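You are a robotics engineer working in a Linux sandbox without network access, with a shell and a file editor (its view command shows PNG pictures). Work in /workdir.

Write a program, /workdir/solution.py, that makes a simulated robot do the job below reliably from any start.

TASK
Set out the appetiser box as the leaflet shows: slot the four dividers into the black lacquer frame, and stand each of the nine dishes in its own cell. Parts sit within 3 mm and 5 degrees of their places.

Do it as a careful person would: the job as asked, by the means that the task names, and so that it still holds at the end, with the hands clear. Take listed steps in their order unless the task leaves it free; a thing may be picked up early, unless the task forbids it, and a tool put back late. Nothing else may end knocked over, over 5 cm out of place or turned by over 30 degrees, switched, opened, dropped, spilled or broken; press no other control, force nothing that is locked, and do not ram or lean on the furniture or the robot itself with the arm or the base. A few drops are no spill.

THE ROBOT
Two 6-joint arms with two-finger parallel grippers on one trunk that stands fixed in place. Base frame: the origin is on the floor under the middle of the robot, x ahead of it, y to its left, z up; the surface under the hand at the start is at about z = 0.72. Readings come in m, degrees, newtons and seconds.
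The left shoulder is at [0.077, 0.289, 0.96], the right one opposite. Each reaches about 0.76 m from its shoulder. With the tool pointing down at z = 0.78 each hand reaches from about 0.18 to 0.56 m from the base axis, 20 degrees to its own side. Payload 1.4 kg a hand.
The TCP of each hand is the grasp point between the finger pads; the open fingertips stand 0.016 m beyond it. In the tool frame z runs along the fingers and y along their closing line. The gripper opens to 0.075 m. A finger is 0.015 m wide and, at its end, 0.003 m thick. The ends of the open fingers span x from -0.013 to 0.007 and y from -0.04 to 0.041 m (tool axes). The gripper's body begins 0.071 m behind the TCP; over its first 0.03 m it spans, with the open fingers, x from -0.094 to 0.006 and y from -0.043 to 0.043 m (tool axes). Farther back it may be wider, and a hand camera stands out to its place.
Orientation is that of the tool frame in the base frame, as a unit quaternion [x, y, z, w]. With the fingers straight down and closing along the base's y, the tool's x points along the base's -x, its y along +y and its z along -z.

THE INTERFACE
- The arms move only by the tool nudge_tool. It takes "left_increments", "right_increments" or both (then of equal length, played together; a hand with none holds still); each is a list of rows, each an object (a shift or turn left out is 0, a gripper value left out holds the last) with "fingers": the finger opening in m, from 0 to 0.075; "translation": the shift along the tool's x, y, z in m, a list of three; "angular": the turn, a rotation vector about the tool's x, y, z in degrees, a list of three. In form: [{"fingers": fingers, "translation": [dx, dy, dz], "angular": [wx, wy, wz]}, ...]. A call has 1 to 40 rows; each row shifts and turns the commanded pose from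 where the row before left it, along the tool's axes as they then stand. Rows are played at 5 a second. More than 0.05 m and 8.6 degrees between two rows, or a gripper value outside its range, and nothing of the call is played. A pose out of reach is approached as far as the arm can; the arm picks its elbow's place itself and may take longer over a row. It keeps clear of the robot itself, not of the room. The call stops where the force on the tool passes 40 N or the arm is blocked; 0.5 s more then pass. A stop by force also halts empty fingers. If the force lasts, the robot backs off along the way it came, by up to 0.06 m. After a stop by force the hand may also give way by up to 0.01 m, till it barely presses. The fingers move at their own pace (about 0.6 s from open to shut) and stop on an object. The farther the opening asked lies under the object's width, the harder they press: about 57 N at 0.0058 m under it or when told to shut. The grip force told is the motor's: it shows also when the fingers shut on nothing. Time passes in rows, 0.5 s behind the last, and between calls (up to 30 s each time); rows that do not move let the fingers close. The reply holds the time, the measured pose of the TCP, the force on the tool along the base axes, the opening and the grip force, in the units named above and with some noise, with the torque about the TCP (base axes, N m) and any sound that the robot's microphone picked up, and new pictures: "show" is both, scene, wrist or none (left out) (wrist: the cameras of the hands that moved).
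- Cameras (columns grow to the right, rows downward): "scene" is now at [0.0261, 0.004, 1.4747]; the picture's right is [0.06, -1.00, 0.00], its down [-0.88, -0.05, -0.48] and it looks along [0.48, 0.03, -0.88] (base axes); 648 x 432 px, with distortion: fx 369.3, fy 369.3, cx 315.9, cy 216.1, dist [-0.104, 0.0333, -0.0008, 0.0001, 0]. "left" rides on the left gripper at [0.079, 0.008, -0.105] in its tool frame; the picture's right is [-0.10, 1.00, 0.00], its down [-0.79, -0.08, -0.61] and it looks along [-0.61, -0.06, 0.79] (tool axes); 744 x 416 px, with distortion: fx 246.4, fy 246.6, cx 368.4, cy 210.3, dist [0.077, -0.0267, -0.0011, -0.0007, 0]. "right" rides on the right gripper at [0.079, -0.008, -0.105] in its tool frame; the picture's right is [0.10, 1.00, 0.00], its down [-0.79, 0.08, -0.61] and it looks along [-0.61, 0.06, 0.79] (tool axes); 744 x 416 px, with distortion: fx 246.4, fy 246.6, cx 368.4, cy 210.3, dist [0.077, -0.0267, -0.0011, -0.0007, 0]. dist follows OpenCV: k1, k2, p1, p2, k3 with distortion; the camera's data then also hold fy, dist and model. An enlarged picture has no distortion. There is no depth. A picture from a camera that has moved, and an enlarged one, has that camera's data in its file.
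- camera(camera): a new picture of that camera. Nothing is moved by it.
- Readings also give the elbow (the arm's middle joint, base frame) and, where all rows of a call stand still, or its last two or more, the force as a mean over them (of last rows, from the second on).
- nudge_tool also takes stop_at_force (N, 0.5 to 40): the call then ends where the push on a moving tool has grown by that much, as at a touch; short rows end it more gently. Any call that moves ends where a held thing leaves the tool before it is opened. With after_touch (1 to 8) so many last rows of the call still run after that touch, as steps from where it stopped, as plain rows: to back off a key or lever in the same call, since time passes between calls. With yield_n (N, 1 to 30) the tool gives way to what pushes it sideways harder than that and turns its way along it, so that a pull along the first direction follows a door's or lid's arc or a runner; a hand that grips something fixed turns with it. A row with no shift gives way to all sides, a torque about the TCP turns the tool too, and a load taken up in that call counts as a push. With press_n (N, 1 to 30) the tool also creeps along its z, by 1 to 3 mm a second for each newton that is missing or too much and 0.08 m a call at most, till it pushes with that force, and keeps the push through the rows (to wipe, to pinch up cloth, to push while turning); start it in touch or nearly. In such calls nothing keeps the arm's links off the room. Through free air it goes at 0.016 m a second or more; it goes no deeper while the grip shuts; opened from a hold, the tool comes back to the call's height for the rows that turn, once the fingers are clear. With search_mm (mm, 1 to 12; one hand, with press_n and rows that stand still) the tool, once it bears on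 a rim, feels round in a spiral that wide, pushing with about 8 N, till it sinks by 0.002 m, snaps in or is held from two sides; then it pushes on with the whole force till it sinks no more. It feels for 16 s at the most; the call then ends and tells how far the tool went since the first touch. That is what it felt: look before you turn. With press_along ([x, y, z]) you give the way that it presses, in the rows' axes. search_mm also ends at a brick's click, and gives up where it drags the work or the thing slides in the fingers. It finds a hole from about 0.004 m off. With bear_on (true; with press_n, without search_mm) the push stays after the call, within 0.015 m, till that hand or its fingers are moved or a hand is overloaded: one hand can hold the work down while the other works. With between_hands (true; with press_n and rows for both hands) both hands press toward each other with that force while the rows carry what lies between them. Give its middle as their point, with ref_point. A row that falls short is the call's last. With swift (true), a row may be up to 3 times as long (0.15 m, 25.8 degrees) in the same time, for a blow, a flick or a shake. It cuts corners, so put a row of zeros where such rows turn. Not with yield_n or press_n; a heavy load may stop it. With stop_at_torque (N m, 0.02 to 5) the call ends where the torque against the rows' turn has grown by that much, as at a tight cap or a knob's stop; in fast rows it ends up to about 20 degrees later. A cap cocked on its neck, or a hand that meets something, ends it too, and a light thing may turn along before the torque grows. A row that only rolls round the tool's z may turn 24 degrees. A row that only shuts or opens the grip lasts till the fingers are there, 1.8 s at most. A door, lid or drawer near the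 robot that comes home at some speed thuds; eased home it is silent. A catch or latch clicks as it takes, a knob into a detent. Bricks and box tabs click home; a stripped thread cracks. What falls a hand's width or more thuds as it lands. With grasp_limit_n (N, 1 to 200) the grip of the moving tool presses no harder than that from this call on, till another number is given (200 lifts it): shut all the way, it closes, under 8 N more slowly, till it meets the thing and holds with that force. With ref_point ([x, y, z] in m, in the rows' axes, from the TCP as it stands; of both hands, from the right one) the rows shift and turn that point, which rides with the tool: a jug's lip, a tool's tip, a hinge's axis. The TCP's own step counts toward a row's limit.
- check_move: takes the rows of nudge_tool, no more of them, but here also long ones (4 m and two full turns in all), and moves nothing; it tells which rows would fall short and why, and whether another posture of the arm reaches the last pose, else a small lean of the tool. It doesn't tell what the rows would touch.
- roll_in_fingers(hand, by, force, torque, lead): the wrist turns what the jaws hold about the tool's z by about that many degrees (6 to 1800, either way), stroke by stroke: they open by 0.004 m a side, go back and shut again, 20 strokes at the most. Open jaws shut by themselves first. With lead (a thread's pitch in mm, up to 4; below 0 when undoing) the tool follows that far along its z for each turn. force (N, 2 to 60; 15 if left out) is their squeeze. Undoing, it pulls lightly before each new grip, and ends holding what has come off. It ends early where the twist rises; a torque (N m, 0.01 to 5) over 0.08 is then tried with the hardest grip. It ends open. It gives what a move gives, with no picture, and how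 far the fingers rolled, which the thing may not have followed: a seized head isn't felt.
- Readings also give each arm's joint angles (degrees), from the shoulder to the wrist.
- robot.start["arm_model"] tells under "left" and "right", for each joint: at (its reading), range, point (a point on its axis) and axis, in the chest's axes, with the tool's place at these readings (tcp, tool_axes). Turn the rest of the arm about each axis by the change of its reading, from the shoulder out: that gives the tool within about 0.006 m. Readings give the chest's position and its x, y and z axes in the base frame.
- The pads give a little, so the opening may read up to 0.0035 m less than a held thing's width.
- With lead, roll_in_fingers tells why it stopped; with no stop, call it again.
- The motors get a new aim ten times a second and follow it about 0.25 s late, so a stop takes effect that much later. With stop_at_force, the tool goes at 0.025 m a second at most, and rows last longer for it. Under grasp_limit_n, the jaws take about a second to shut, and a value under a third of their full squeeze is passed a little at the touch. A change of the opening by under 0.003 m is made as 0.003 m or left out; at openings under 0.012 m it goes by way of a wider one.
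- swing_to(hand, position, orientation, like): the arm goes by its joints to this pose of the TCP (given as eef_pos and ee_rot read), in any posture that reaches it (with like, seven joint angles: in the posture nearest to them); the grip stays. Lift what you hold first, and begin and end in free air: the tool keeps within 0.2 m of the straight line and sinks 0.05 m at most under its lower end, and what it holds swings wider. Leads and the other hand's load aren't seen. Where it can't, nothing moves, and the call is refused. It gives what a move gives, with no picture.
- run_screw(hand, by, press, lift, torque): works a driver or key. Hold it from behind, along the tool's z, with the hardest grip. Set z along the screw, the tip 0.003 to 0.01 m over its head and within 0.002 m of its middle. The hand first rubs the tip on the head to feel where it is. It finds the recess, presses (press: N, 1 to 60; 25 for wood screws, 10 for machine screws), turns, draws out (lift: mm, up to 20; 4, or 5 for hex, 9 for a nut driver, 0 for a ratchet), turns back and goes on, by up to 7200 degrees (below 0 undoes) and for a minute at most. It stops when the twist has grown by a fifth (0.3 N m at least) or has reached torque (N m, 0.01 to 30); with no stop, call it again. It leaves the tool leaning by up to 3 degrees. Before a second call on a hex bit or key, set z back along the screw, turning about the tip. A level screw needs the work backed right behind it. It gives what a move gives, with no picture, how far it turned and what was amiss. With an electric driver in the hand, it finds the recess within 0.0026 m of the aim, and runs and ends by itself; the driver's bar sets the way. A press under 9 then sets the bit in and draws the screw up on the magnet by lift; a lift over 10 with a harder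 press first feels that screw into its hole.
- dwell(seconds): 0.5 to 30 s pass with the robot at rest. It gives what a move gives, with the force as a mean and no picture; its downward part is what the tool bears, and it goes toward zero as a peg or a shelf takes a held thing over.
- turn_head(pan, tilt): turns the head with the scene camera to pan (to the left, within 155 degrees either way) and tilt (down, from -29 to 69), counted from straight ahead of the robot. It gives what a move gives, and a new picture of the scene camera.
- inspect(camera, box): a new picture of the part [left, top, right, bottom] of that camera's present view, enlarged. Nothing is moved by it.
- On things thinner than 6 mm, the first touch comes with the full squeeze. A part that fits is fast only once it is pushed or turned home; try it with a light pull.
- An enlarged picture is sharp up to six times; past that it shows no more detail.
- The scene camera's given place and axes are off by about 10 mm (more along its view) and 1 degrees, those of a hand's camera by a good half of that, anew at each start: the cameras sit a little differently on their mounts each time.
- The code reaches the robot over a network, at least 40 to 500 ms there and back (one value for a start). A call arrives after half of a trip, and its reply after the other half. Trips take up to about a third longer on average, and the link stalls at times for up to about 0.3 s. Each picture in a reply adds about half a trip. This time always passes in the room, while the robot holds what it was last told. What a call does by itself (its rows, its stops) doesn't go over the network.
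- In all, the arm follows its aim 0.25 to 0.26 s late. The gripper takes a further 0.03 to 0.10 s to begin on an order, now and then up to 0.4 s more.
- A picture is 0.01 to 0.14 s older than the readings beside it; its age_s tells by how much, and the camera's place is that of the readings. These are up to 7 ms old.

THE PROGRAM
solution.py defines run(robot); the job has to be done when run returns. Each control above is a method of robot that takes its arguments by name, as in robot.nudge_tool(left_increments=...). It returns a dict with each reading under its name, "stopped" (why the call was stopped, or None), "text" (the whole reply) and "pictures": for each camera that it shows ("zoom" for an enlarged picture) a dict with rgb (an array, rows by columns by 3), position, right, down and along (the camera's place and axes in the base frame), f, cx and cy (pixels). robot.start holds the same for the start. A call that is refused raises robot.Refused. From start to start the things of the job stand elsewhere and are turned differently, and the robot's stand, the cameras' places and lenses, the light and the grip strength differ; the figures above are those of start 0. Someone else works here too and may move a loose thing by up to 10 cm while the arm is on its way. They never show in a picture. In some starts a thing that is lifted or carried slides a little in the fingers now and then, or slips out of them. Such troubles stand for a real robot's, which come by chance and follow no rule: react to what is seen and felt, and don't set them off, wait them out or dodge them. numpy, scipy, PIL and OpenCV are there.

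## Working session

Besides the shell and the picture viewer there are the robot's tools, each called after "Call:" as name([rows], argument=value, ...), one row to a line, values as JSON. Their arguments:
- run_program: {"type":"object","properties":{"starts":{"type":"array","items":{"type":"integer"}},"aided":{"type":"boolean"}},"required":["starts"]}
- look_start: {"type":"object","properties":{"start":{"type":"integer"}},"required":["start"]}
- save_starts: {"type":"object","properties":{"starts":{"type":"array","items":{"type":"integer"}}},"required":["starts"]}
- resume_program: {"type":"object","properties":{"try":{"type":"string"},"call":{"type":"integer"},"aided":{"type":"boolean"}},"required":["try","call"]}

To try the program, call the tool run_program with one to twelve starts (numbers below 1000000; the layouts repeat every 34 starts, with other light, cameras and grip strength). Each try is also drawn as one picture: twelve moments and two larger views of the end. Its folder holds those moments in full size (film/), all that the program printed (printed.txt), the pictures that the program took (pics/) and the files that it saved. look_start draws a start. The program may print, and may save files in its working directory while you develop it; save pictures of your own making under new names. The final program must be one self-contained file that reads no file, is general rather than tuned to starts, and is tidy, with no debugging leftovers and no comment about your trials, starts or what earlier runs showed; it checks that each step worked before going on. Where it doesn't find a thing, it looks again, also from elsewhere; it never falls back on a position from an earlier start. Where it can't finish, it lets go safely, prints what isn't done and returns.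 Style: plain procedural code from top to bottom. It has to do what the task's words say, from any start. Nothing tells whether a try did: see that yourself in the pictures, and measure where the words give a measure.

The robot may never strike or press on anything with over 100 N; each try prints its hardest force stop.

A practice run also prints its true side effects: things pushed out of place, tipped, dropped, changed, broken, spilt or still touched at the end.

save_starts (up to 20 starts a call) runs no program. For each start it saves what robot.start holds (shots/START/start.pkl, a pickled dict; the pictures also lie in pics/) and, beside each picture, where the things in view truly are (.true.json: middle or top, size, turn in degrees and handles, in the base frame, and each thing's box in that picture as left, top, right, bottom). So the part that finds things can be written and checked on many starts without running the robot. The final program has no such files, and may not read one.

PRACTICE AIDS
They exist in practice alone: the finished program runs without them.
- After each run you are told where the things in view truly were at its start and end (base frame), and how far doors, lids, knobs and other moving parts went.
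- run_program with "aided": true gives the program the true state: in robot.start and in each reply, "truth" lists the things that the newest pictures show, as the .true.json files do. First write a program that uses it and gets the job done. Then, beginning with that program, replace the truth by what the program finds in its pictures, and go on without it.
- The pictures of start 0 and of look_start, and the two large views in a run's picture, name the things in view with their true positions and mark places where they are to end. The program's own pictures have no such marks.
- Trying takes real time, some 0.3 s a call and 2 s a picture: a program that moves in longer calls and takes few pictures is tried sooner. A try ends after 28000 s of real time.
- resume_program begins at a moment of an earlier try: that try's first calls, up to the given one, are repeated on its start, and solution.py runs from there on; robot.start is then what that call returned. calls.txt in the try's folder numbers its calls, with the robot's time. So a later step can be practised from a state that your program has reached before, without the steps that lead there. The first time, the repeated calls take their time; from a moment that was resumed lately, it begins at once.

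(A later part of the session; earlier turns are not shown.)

View /workdir/tmp/a.png

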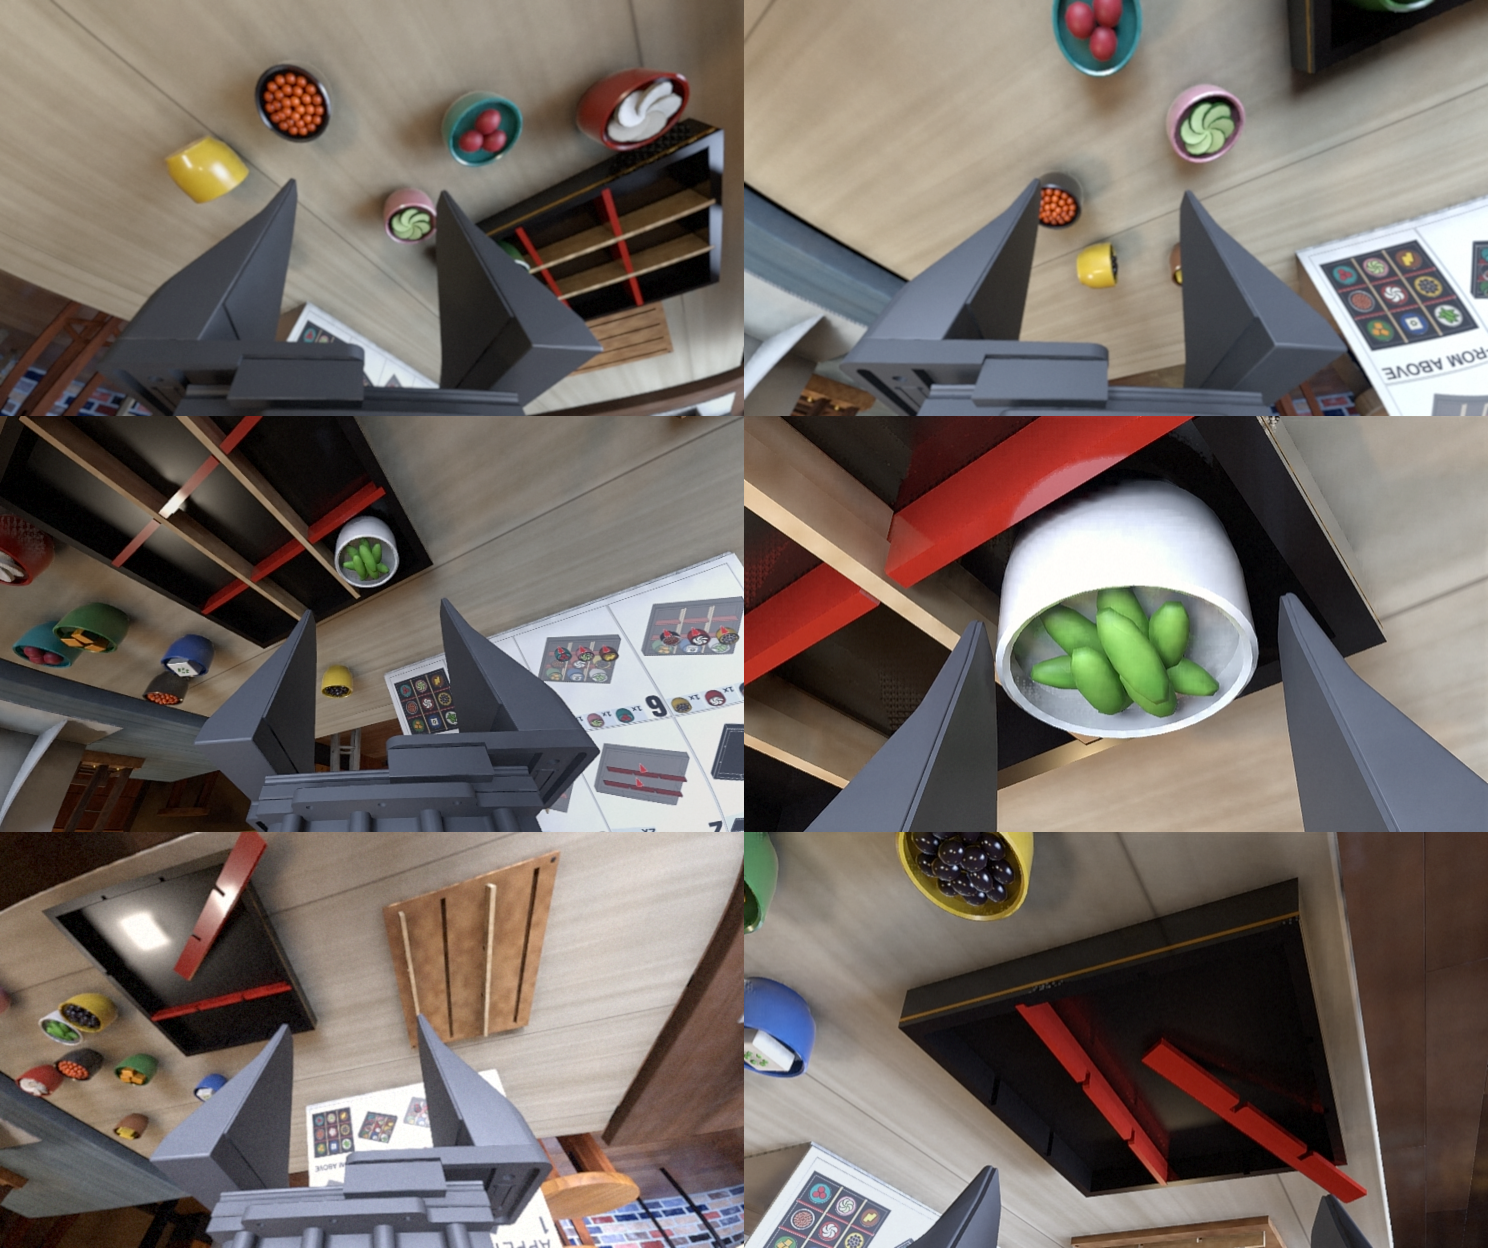

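```bash
cd /workdir && wc -l dev/*.py && cat dev/p1_base.py dev/p2_move.py
```

```text
   37 dev/dbg.py
   22 dev/e1.py
   20 dev/e10.py
   27 dev/e11.py
    9 dev/e12.py
   13 dev/e2.py
   27 dev/e3.py
   17 dev/e4.py
   17 dev/e5.py
   16 dev/e6.py
   13 dev/e7.py
   22 dev/e8.py
   31 dev/e9.py
   39 dev/exp_common.py
   26 dev/kin.py
  205 dev/p1_base.py
   66 dev/p2_move.py
  154 dev/p3_see.py
  156 dev/p4_things.py
  172 dev/p5_bars.py
  133 dev/p6_survey.py
  127 dev/p7_plan.py
  250 dev/p8_dishes.py
  220 dev/p9_main.py
   66 dev/vis0.py
 1885 total
"""Sets out the appetiser box: four dividers into the frame, nine dishes into their cells.

Poses are 4x4 matrices in the base frame, lengths are metres, angles are degrees.
The arms' readings are several degrees off, so every picture of the frame also
refines a small error model of the arms and cameras, and all fine moves are
steered by what the hand's own camera sees.
"""
from itertools import product
from types import SimpleNamespace

import cv2
import numpy as np
from numpy.linalg import inv, norm
from scipy.optimize import linear_sum_assignment
from scipy.spatial.transform import Rotation

# ---------------------------------------------------------------- the parts

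TABLE = 0.72
FRAME_HALF, FRAME_INNER, FRAME_TOP, FRAME_FLOOR = 0.117, 0.108, 0.030, 0.008
FRAME_FOOT, GOLD_LINE, GROOVE = 0.0017, (0.0233, 0.0259), 0.03667
BAR_HALF, BAR_THICK, BAR_HEIGHT = 0.1115, 0.005, 0.022
DISH_RADIUS, DISH_INNER, DISH_RIM, DISH_TOP = 0.026, 0.0231, 0.039, 0.046

# ---------------------------------------------------------------- geometry

UP = np.array([0.0, 0.0, 1.0])
FINGERS_DOWN = np.diag([-1.0, 1.0, -1.0])
SIDE = {"left": 1, "right": -1}
OTHER = {"left": "right", "right": "left"}


def pose(position=(0, 0, 0), rotation=None):
    T = np.eye(4)
    T[:3, 3] = position
    if rotation is not None:
        T[:3, :3] = rotation
    return T


def turned(yaw=0.0, tilt=0.0, roll=0.0):
    return Rotation.from_euler("ZYX", [yaw, -tilt, roll], degrees=True).as_matrix()


def tool_pose(position, yaw=0.0, tilt=0.0, roll=0.0):
    """Fingers down, camera facing along yaw; a positive tilt swings the fingers that way."""
    return pose(position, turned(yaw, tilt, roll) @ FINGERS_DOWN)


def tool_angles(T):
    return Rotation.from_matrix(T[:3, :3] @ FINGERS_DOWN).as_euler("ZYX", degrees=True) * [1, -1, 1]


def heading(vector):
    return float(np.degrees(np.arctan2(vector[1], vector[0])))


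def wrapped(angle, period=360.0):
    return (angle + period / 2) % period - period / 2


def shifted(T, shift):
    return pose(shift) @ T


def twist(v):
    return pose(v[:3], cv2.Rodrigues(np.array(v[3:], float))[0])


def untwist(T):
    return np.r_[T[:3, 3], Rotation.from_matrix(T[:3, :3]).as_rotvec()]


def apply(T, points):
    return np.asarray(points) @ T[:3, :3].T + T[:3, 3]


def spread(shift, angle):
    """Covariance of a pose from its standard deviations along and about its own axes."""
    return np.diag(np.r_[np.broadcast_to(shift, 3), np.radians(np.broadcast_to(angle, 3))] ** 2)


# ---------------------------------------------------------------- the arms

UPPER_ARM, FOREARM, ELBOW_BEND = 0.264, 0.2523, 13.75
ARM_BASE = {hand: np.array([0.06, 0.3 * side]) for hand, side in SIDE.items()}


def arm_posture(hand, T):
    """Joint angles, spare reach, and a point and axis of each joint, for a tool pose."""
    base = np.r_[ARM_BASE[hand], 0.96]
    wrist = apply(T, [-0.043, 0.0, -0.167])
    swing = heading(wrist - base)
    out, across = turned(swing)[:, 0], turned(swing)[:, 1]
    pitch = np.arctan2(T[:3, 2] @ out, T[2, 2]) % (2 * np.pi)
    shoulder = base + 0.02 * out
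    knuckle = wrist - 0.0737 * (np.sin(pitch) * out + np.cos(pitch) * UP)
    span = norm(knuckle - shoulder)
    bend = np.arccos(np.clip((span**2 - UPPER_ARM**2 - FOREARM**2) / (2 * UPPER_ARM * FOREARM), -1, 1))
    lift = np.arctan2((knuckle - shoulder) @ out, knuckle[2] - shoulder[2])
    lift -= np.arctan2(FOREARM * np.sin(bend), UPPER_ARM + FOREARM * np.cos(bend))
    elbow = shoulder + UPPER_ARM * (np.sin(lift) * out + np.cos(lift) * UP)
    lean_axis = np.cos(pitch) * out - np.sin(pitch) * UP
    angles = np.degrees([lift, bend, pitch - lift - bend, np.arcsin(np.clip(T[:3, 2] @ across, -1, 1)),
                         np.arctan2(lean_axis @ T[:3, 1], lean_axis @ T[:3, 0])])
    angles += [0, ELBOW_BEND, -ELBOW_BEND, 0, 0]
    joints = [(base, UP), (shoulder, across), (elbow, across), (knuckle, across),
              (wrist, lean_axis), (wrist, T[:3, 2])]
    return angles, UPPER_ARM + FOREARM - span, joints


def leeway(hand, T):
    """The least of the spare reach and the camera's room to the arm's base in mm, and the joints' in degrees."""
    (lift, bend, nod, lean, roll), spare, _ = arm_posture(hand, T)
    spare = min(spare, norm(apply(T, [0.079, 0, -0.105])[:2] - ARM_BASE[hand]) - 0.15)
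    return min(1000 * spare, 118 - lift, lift + 60, 165 - bend, 88 - abs(nod), 80 - abs(lean), 118 - abs(roll))


# ---------------------------------------------------------------- the error model

OFFSETS = {"left": slice(0, 6), "right": slice(6, 12)}
PLAY = {"left": slice(12, 18), "right": slice(18, 24)}
MOUNT = {"left": slice(24, 30), "right": slice(30, 36), "scene": slice(36, 42)}
FRAME, TARGET, HELD = slice(42, 45), slice(45, 48), slice(48, 54)
PLAY_SIZE = np.radians([0.35, 0.3, 0.35, 0.5, 0.4, 0.4])


def first_belief():
    """The state and its covariance: joint offsets, joint play, camera mounts, then the x, y and turn
    of the frame and of the thing to be picked next, and the shift of a held thing in the fingers."""
    offsets = np.radians([1.0, 2.0, 2.0, 3.0, 3.0, 3.5])
    mount = np.r_[0.0035, 0.0035, 0.0075, np.radians([0.5] * 3)]
    head = np.r_[0.010, 0.010, 0.015, np.radians([1.0] * 3)]
    sizes = np.r_[offsets, offsets, PLAY_SIZE, PLAY_SIZE, mount, mount, head, np.full(12, 0.01)]
    return np.zeros(len(sizes)), np.diag(sizes**2)


def true_tool(state, hand, reading):
    T = np.eye(4)
    for (point, axis), error in zip(arm_posture(hand, reading)[2], state[OFFSETS[hand]] + state[PLAY[hand]]):
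        turn = cv2.Rodrigues(axis * error)[0]
        T = T @ pose(point - turn @ point, turn)
    return T @ reading


def reading_for(bot, hand, goal):
    """The pose to command so that the tool truly comes to the goal."""
    reading = goal
    for _ in range(4):
        reading = reading @ inv(true_tool(bot.state, hand, reading)) @ goal
    return reading


def true_camera(bot, state, view):
    T = view.pose
    if view.camera in SIDE:
        mount = bot.mount[view.camera]
        T = true_tool(state, view.camera, T @ inv(mount)) @ mount
    return T @ twist(state[MOUNT[view.camera]])


def camera_on_tool(bot, state, hand):
    return bot.mount[hand] @ twist(state[MOUNT[hand]])


def on_table(place, height=0.0):
    x, y, turn = place
    return pose([x, y, TABLE + height], turned(np.degrees(turn)))


def in_hand(bot, state):
    return twist(state[HELD]) @ bot.grasp


def slopes(predict, state):
    """A predicted pose, and how it changes with each entry of the state."""
    T = predict(state)
    back = inv(T)
    return T, np.array([untwist(back @ predict(state + 1e-6 * e)) / 1e-6 for e in np.eye(len(state))]).T


def loosen(bot, part, sizes, keep=0.0):
    """Forgets what is known of a part of the state, but for the share that is kept."""
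    bot.cov[part, :] *= keep
    bot.cov[:, part] *= keep
    bot.cov[part, part] += (1 - keep**2) * np.diag(np.square(sizes))


def assume(bot, part, values, sizes):
    bot.state[part] = values
    loosen(bot, part, sizes)


def learn(bot, predict, fit):
    """Iterated Kalman update of the state from a pose fitted in a picture."""
    noise = inv(fit.weight + inv(spread(1.0, 90))) + spread(0.00015, 0.04)
    state = bot.state
    for _ in range(3):
        T, H = slopes(predict, state)
        gain = bot.cov @ H.T @ inv(H @ bot.cov @ H.T + noise)
        state = bot.state + gain @ (untwist(inv(T) @ fit.pose) + H @ (state - bot.state))
    keep = np.eye(len(state)) - gain @ H
    bot.state, bot.cov = state, keep @ bot.cov @ keep.T + gain @ noise @ gain.T


# ---------------------------------------------------------------- moving

class Trouble(Exception):
    """A step did not work out."""


def read_pose(reply, hand):
    return pose(reply[hand + "_eef_pos"], Rotation.from_quat(reply[hand + "_ee_rot"]).as_matrix())


def tool_now(bot, hand):
    return true_tool(bot.state, hand, read_pose(bot.reply, hand))


def opening(bot, hand):
    return bot.reply[hand + "_width"]


def line_between(start, end, step, turn=7.0):
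    """Poses along a straight line, with yaw, tilt and roll changing evenly."""
    a, b = tool_angles(start), tool_angles(end)
    count = int(max(1, np.ceil(norm(end[:3, 3] - start[:3, 3]) / step), np.ceil(np.abs(b - a).sum() / turn)))
    return [tool_pose(start[:3, 3] + (end[:3, 3] - start[:3, 3]) * i / count, *(a + (b - a) * i / count))
            for i in range(1, count + 1)]


def play(bot, hand, commands, fingers=None, **options):
    """Sends commanded poses as rows, rounded as the robot takes them; tells whether all of them ran."""
    for first in range(0, len(commands), 40):
        rows, last = [], bot.command[hand]
        for command in commands[first:first + 40]:
            step = untwist(inv(last) @ command)
            shift, turn = step[:3].round(4), np.degrees(step[3:]).round(1)
            rows.append({"translation": shift.tolist(), "angular": turn.tolist()})
            last = last @ twist(np.r_[shift, np.radians(turn)])
        if fingers is not None:
            rows[0]["fingers"] = float(fingers)
        bot.reply = bot.robot.nudge_tool(**{hand + "_increments": rows}, **options)
        bot.command[hand] = last
        lag = untwist(inv(last) @ read_pose(bot.reply, hand))
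        if bot.reply["stopped"] or "out of reach" in bot.reply["text"] or norm(lag[:3]) > 0.025:
            bot.command[hand] = read_pose(bot.reply, hand)
            return False
    return True


def move(bot, hand, *goals, step=0.03, fingers=None, **options):
    """Takes the tool along straight lines through true poses."""
    commands = [bot.command[hand]]
    for goal in goals:
        commands += line_between(commands[-1], reading_for(bot, hand, goal), step)
    return play(bot, hand, commands[1:], fingers, **options)


def grip(bot, hand, width, **options):
    play(bot, hand, [bot.command[hand]], width, **options)
    return opening(bot, hand)


def carry(bot, hand, *goals, **options):
    """Takes the held thing through true poses."""
    return move(bot, hand, *[goal @ inv(in_hand(bot, bot.state)) for goal in goals], **options)


def held_now(bot, hand):
    return tool_now(bot, hand) @ in_hand(bot, bot.state)
```

```bash
cd /workdir && cat dev/p3_see.py dev/p4_things.py
```

```text
# ---------------------------------------------------------------- pictures

EDGE_BIAS = 0.5  # pixels by which blur may move all edges of a picture outward or inward


def make_view(picture, camera):
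    axes = Rotation.from_matrix(np.array([picture["right"], picture["down"], picture["along"]]).T)
    return SimpleNamespace(
        camera=camera, pose=pose(picture["position"], axes.as_matrix()), rgb=picture["rgb"],
        tone=cv2.GaussianBlur(np.sqrt(picture["rgb"].astype(np.float32) + 4), (0, 0), 0.7),
        focal=np.array([picture["f"], picture.get("fy", picture["f"])]),
        centre=np.array([picture["cx"], picture["cy"]]), dist=picture.get("dist"),
        size=np.array(picture["rgb"].shape[1::-1]), hidden=np.zeros(picture["rgb"].shape[:2], np.uint8))


def project(view, points):
    """Pixels of points that are given in the camera's axes."""
    xy = points[..., :2] / np.maximum(points[..., 2:], 1e-3)
    if view.dist is not None:
        k1, k2, p1, p2 = view.dist[:4]
        x, y = np.clip(xy[..., 0], -2, 2), np.clip(xy[..., 1], -2, 2)
        r2 = np.minimum(x * x + y * y, 3.2)
        xy = xy * (1 + k1 * r2 + k2 * r2 * r2)[..., None] + np.stack(
            [2 * p1 * x * y + p2 * (r2 + 2 * x * x), p1 * (r2 + 2 * y * y) + 2 * p2 * x * y], -1)
    return xy * view.focal + view.centre


def sample(image, pixels):
    pixels = pixels.astype(np.float32)
    return cv2.remap(image, pixels[..., 0], pixels[..., 1], cv2.INTER_LINEAR, borderMode=cv2.BORDER_REPLICATE)


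def is_clear(view, pixels):
    inside = (pixels > 2).all(-1) & (pixels < view.size - 3).all(-1)
    column, row = np.moveaxis(np.clip(np.round(pixels), 0, view.size - 1).astype(int), -1, 0)
    return inside & (view.hidden[row, column] == 0)


def hide(view, points, margin):
    """Marks the convex hull of points (camera's axes) as covered."""
    pixels = np.clip(project(view, points[points[:, 2] > 0.01]), -5000, 5000)
    if len(pixels) > 2:
        hull = cv2.convexHull(np.round(pixels).astype(np.int32))
        cv2.fillConvexPoly(view.hidden, hull, 1)
        cv2.polylines(view.hidden, [hull], True, 1, int(2 * margin + 1))


def edge(start, end, count, tint=(0, 0, 0)):
    """Points on a straight edge, each with the edge's direction and its tint.

    The tint is the colour mix that rises across the edge, from its left to its right as the eye
    sees it; with none, any change of colour counts.
    """
    start, end = np.array(start, float), np.array(end, float)
    points = start + ((np.arange(count) + 0.5) / count)[:, None] * (end - start)
    return np.hstack([points, np.tile(np.r_[(end - start) / norm(end - start), tint], (count, 1))])


def box_outline(low, high, eye, spacing, tint):
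    """The silhouette of a box, anticlockwise as the eye sees it."""
    middle, half = np.add(low, high) / 2, np.subtract(high, low) / 2
    faces = [(normal, (eye - middle) @ normal > half @ np.abs(normal)) for normal in np.r_[np.eye(3), -np.eye(3)]]
    edges = []
    for front in [normal for normal, seen in faces if seen]:
        for back in [normal for normal, seen in faces if not seen and normal @ front == 0]:
            centre, reach = middle + (front + back) * half, np.cross(front, back) * (half - 0.0004)
            edges.append(edge(centre - reach, centre + reach, max(8, int(2 * norm(reach) / spacing)), tint))
    return np.vstack(edges)


def edge_profiles(view, T, edges, span):
    """For each model point in view: the contrast along its normal, and how the pose shifts it there."""
    pixels = project(view, apply(T, edges[:, :3]))
    usable = (apply(T, edges[:, :3])[:, 2] > 0.02) & is_clear(view, pixels)
    (points, along, tints), pixels = np.hsplit(edges[usable], 3), pixels[usable]
    steps = np.arange(-span, span + 0.01, 0.25 if span < 8 else 0.5)
    if not len(points):
        return steps, np.zeros((0, len(steps))), np.zeros((0, 6))
    tangent = project(view, apply(T, points + 1e-5 * along)) - pixels
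    normal = tangent[:, ::-1] * [-1, 1] / (norm(tangent, axis=1, keepdims=True) + 1e-12)
    slope = np.stack([((project(view, apply(T @ twist(1e-6 * e), points)) - pixels) * normal).sum(1) / 1e-6
                      for e in np.eye(6)], 1)
    line = pixels[:, None] + steps[None, :, None] * normal[:, None]
    change = sample(view.tone, line + normal[:, None]) - sample(view.tone, line - normal[:, None])
    contrast = np.where(tints.any(1)[:, None], np.maximum((change * tints[:, None]).sum(2), 0), norm(change, axis=2) / 1.5)
    return steps, contrast * is_clear(view, line), slope


def search_edges(view, T, edges, cov, span):
    """Coarse stage: the likeliest pose near T, by drawing poses in ever narrower rounds."""
    steps, contrast, slope = edge_profiles(view, T, edges, span)
    if len(slope) < 8:
        return T
    strength = np.tanh(contrast / 3.5).astype(np.float32)
    random, prior = np.random.default_rng(0), inv(cov)
    mean, width = np.zeros(6), cov
    for blur in span * np.array([0.16, 0.11, 0.08, 0.05, 0.035, 0.025]):
        soft = cv2.GaussianBlur(strength, (0, 1), max(blur, 0.6) / (steps[1] - steps[0]))
        draws = random.multivariate_normal(mean, width, 1500, check_valid="ignore")
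        index = np.round((draws @ slope.T + span) / (steps[1] - steps[0])).astype(int)
        score = (soft[np.arange(len(slope)), np.clip(index, 0, len(steps) - 1)].sum(1) / (soft.max() + 1e-6)
                 - 0.5 * ((draws @ prior) * draws).sum(1))
        best = draws[np.argsort(-score)[:50]]
        mean, width = best.mean(0), 1.3 * np.cov(best.T) + 1e-5 * cov
    return T @ twist(mean)


def refine_edges(views, T, guess, cov, outline):
    """Fine stage: robust least squares from T on the nearest edges."""
    prior = np.eye(6 + len(views)) / EDGE_BIAS**2
    prior[:6, :6] = inv(cov)
    for span in (6, 3, 2):
        offsets, trust, rows = [], [], []
        for view, own in zip(views, np.eye(len(views))):
            steps, contrast, slope = edge_profiles(view, T, outline(inv(T)[:3, 3]), span)
            peak = np.clip((contrast * np.exp(-0.5 * (steps / span) ** 2)).argmax(1), 1, len(steps) - 2)
            before, top, after = (contrast[np.arange(len(peak)), peak + i] for i in (-1, 0, 1))
            vertex = np.clip(0.5 * (before - after) / np.minimum(before - 2 * top + after, -1e-6), -2, 2)
            offsets.append(steps[peak] + 0.25 * vertex)
            trust.append(np.tanh(top / 1.5) ** 2 * (top > 0.35))
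            rows.append(np.hstack([slope, np.tile(own, (len(slope), 1))]))
        offsets, trust, slope = np.concatenate(offsets), np.concatenate(trust), np.vstack(rows)
        drift, change = np.r_[untwist(inv(guess) @ T), np.zeros(len(views))], np.zeros(len(prior))
        for round_ in range(8):
            miss = offsets - slope @ change
            weights = trust / (1 + (miss / max(0.5, span / 2 / (round_ + 1))) ** 2) ** 2 / 0.6**2
            weight = slope.T @ (slope * weights[:, None])
            change = np.linalg.solve(weight + prior, slope.T @ (weights * offsets) - prior @ drift)
        T = T @ twist(change[:6])
    weight = weight[:6, :6] - weight[:6, 6:] @ inv((weight + prior)[6:, 6:]) @ weight[6:, :6]
    found = int(((np.abs(miss) < 0.8) & (trust > 0.1)).sum())
    drift = untwist(inv(guess) @ T)
    return SimpleNamespace(pose=T, weight=weight / max(1, found / 60), found=found, share=found / max(len(miss), 1),
                           merit=found - 0.5 * drift @ prior[:6, :6] @ drift)


def fit_edges(views, guess, cov, outline, spans=(45, 18)):
    """Fits the pose of a thing in the camera's axes to pictures taken from one place.

    outline(eye) gives the thing's visible edges. The result holds the pose, the weight of the
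    evidence for it, and how many of the edge points in view were found where the pose puts them.
    """
    def search(T, first):
        for span in spans[first:]:
            T = search_edges(views[0], T, outline(inv(T)[:3, 3]), cov * (span / spans[0]) ** 2, span)
        return refine_edges(views, T, guess, cov, outline)

    fits = [search(guess, first) for first in range(len(spans) + 1)]
    if max(fits, key=lambda fit: fit.merit).share < 0.65:
        draws = np.random.default_rng(0).multivariate_normal(np.zeros(6), cov / 2, 6, check_valid="ignore")
        fits += [search(guess @ twist(draw), 0) for draw in np.r_[draws, -draws]]
    return max(fits, key=lambda fit: fit.merit)


# ---------------------------------------------------------------- the fingers and the frame in pictures

GOLD, NOT_GOLD = (1.0, 0.3, -1.3), (0.0, 0.4, 0.6)
BAR_ON_BLACK = {"red": (-1.0, 0.2, 0.0), "pale": (-0.4, -0.4, -0.2)}
DISH_HULL = np.array([[radius * np.cos(angle), radius * np.sin(angle), height] for angle in np.arange(12) * np.pi / 6
                      for radius, height in ((0.022, 0.0), (0.029, 0.02), (0.029, 0.042))])
FINGER_CORNERS = np.array([  # in the tool's axes, y counted outward from the pad
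    [0.0056, 0.0, 0.0160], [0.0071, 0.0026, 0.0158], [0.0106, 0.0055, -0.0164], [0.0133, 0.0197, -0.0580],
    [0.0137, 0.0, -0.0664], [-0.0049, 0.0, 0.0174], [-0.0422, 0.0, -0.0383], [0.0137, 0.0260, -0.0664]])


def finger_corners(width, side):
    return (FINGER_CORNERS + [0, width / 2, 0]) * [1, side, 1]


def finger_outline(width):
    edges = []
    for side in (-1, 1):
        corners = finger_corners(width, side)
        for a, b, count in ((0, 1, 3), (1, 2, 14), (2, 3, 16), (0, 4, 14), (5, 6, 24)):
            edges.append(edge(corners[a], corners[a] + 0.85 * (corners[b] - corners[a]), count))
    return np.vstack(edges)


def box_corners(low, high):
    return np.array([[x, y, z] for x in (low[0], high[0]) for y in (low[1], high[1]) for z in (low[2], high[2])])


def hide_grippers(bot, view):
    room = inv(true_camera(bot, bot.state, view))
    for hand in SIDE:
        tool = inv(camera_on_tool(bot, bot.state, hand)) if hand == view.camera else room @ tool_now(bot, hand)
        margin = (3.5 if hand == view.camera else 2.0) * view.focal[0] / 246
        for side in (-1, 1):
            corners = finger_corners(opening(bot, hand), side)
            hide(view, apply(tool, corners[[0, 1, 2, 4, 5, 6]]), margin)
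            hide(view, apply(tool, corners[[2, 3, 4, 6, 7]]), margin)
        if hand == view.camera:
            hide(view, apply(tool, box_corners([-0.03, -0.075, -0.12], [0.015, 0.075, -0.062])), margin)
        else:
            hide(view, apply(tool, box_corners([-0.094, -0.045, -0.2], [0.015, 0.045, -0.066])), margin)
            hide(view, apply(tool, box_corners([0.0, -0.02, -0.135], [0.1, 0.02, -0.095])), margin)


def look(bot, camera, box=None):
    """A new picture, enlarged if a box is given, with the grippers masked."""
    if box is None:
        view = make_view(bot.robot.camera(camera=camera)["pictures"][camera], camera)
        bot.lens[camera] = view
    else:
        view = make_view(bot.robot.inspect(camera=camera, box=[int(v) for v in box])["pictures"]["zoom"], camera)
    hide_grippers(bot, view)
    if camera in SIDE:
        travel = norm(untwist(inv(bot.last_look[camera]) @ view.pose) * [1, 1, 1, 0.2, 0.2, 0.2])
        loosen(bot, PLAY[camera], PLAY_SIZE, keep=0.2 + 0.8 * np.exp(-travel / 0.03))
        bot.last_look[camera] = view.pose
    return view


def look_at(bot, camera, points, margin=12):
    """A picture enlarged on some points of the room."""
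    lens = bot.lens[camera]
    view = lens if camera == "scene" else SimpleNamespace(
        camera=camera, pose=read_pose(bot.reply, camera) @ bot.mount[camera])
    pixels = np.clip(project(lens, apply(inv(true_camera(bot, bot.state, view)), points)), 0, lens.size)
    low, high = pixels.min(0) - margin, pixels.max(0) + margin
    size = np.clip(((high - low) / lens.size).max(), 0.2, 1.0) * lens.size
    corner = np.clip((low + high - size) / 2, 0, lens.size - size)
    return look(bot, camera, np.r_[corner, corner + size])


def calibrate_fingers(bot, view):
    """Learns from the open fingers in the picture how the camera sits on the hand."""
    hand = view.camera

    def predict(state):
        return inv(camera_on_tool(bot, state, hand))

    bare = SimpleNamespace(**{**vars(view), "hidden": np.zeros_like(view.hidden)})
    guess, H = slopes(predict, bot.state)
    fit = fit_edges([bare], guess, H @ bot.cov @ H.T + spread(0.001, 0.2),
                    lambda eye: finger_outline(opening(bot, hand)), (30, 10))
    if fit.share > 0.8:
        learn(bot, predict, fit)
    return fit.share > 0.8


def see(bot, views, place, outline, least, slack=None, spans=(45, 18)):
    """Fits a thing whose pose is place(state), and learns from it if enough of its edges are there.

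    least is the count and the share of edge points that must be found. slack names a part of the
    state and how far it may have jumped since the last look.
    """
    def predict(state):
        return inv(true_camera(bot, state, views[0])) @ place(state)

    def surprise(cov):
        miss = untwist(inv(guess) @ fit.pose)
        return np.sqrt(miss @ inv(cov + inv(fit.weight + inv(spread(1.0, 90)))) @ miss)

    guess, H = slopes(predict, bot.state)
    expected, jump = H @ bot.cov @ H.T + spread(0.0003, 0.1), np.zeros_like(bot.cov)
    fit = fit_edges(views, guess, 2 * expected, outline, spans)
    if slack is not None:
        jump[slack[0], slack[0]] = np.diag(np.square(slack[1]))
        wide = fit_edges(views, guess, 2 * expected + H @ jump @ H.T, outline, spans)
        fit = wide if wide.found > 1.15 * fit.found else fit
    debug(views, fit, outline, (surprise(expected), surprise(expected + H @ jump @ H.T)), guess, expected, H @ jump @ H.T, spans)
    if fit.found < least[0] or fit.share < least[1] or surprise(expected + H @ jump @ H.T) > 6.5:
        return False
    if surprise(expected) > 4.0:
        bot.cov += jump
    learn(bot, predict, fit)
    return True


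def frame_outline(eye, seated):
    """The walls with their gold line, and the far upper edge of each divider that is in.

    Seen at a grazing angle a wall mirrors the table, and only its upper edge shows.
    """
    edges = []
    for quarter in range(4):
        turn = turned(90 * quarter)
        facing = (eye @ turn[:, 0] - FRAME_HALF) / eye[2]
        lines = [(FRAME_HALF, FRAME_TOP, 30 if facing > 0.33 else 70, 1, NOT_GOLD)]
        if facing < 0:
            lines += [(FRAME_INNER, FRAME_TOP, 20, 1, NOT_GOLD)]
        if facing > 0.2:
            lines += [(FRAME_HALF, GOLD_LINE[1], 30, 1, GOLD), (FRAME_HALF, GOLD_LINE[0], 30, -1, GOLD)]
        if facing > 0.33:
            lines += [(FRAME_HALF, FRAME_FOOT, 60, 1, NOT_GOLD)]
        for half, height, count, way, tint in lines:
            ends = np.array([[half, end * way * (half - 0.003), height] for end in (-1, 1)])
            edges.append(edge(*(ends @ turn.T), count, tint))
    for colour, turn, offset in seated:
        far = np.sign(offset - eye @ turned(turn)[:, 1])
        ends = np.array([[end * far, offset + far * BAR_THICK / 2, FRAME_TOP] for end in (0.105, -0.105)])
        edges.append(edge(*(ends @ turned(turn).T), 70, BAR_ON_BLACK[colour]))
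    return np.vstack(edges)


def frame_corners(bot):
    return apply(on_table(bot.state[FRAME]), box_corners([-0.12, -0.12, 0], [0.12, 0.12, 0.05]))


def see_frame(bot, views, carried=None):
    """Locates the frame by what the dishes, a carried one too, leave in sight of it."""
    room = inv(true_camera(bot, bot.state, views[0]))
    dishes = [on_table(np.r_[spot, 0], foot_height(bot, spot)) for spot in bot.dishes.values()]
    views = [SimpleNamespace(**{**vars(view), "hidden": view.hidden.copy()}) for view in views]
    for view in views:
        for T in dishes + ([] if carried is None else [carried]):
            hide(view, apply(room @ T, DISH_HULL), 1)
    return see(bot, views, lambda state: on_table(state[FRAME]), lambda eye: frame_outline(eye, bot.seated),
               (60, 0.5), (FRAME, (0.004, 0.004, 0.03)))
```

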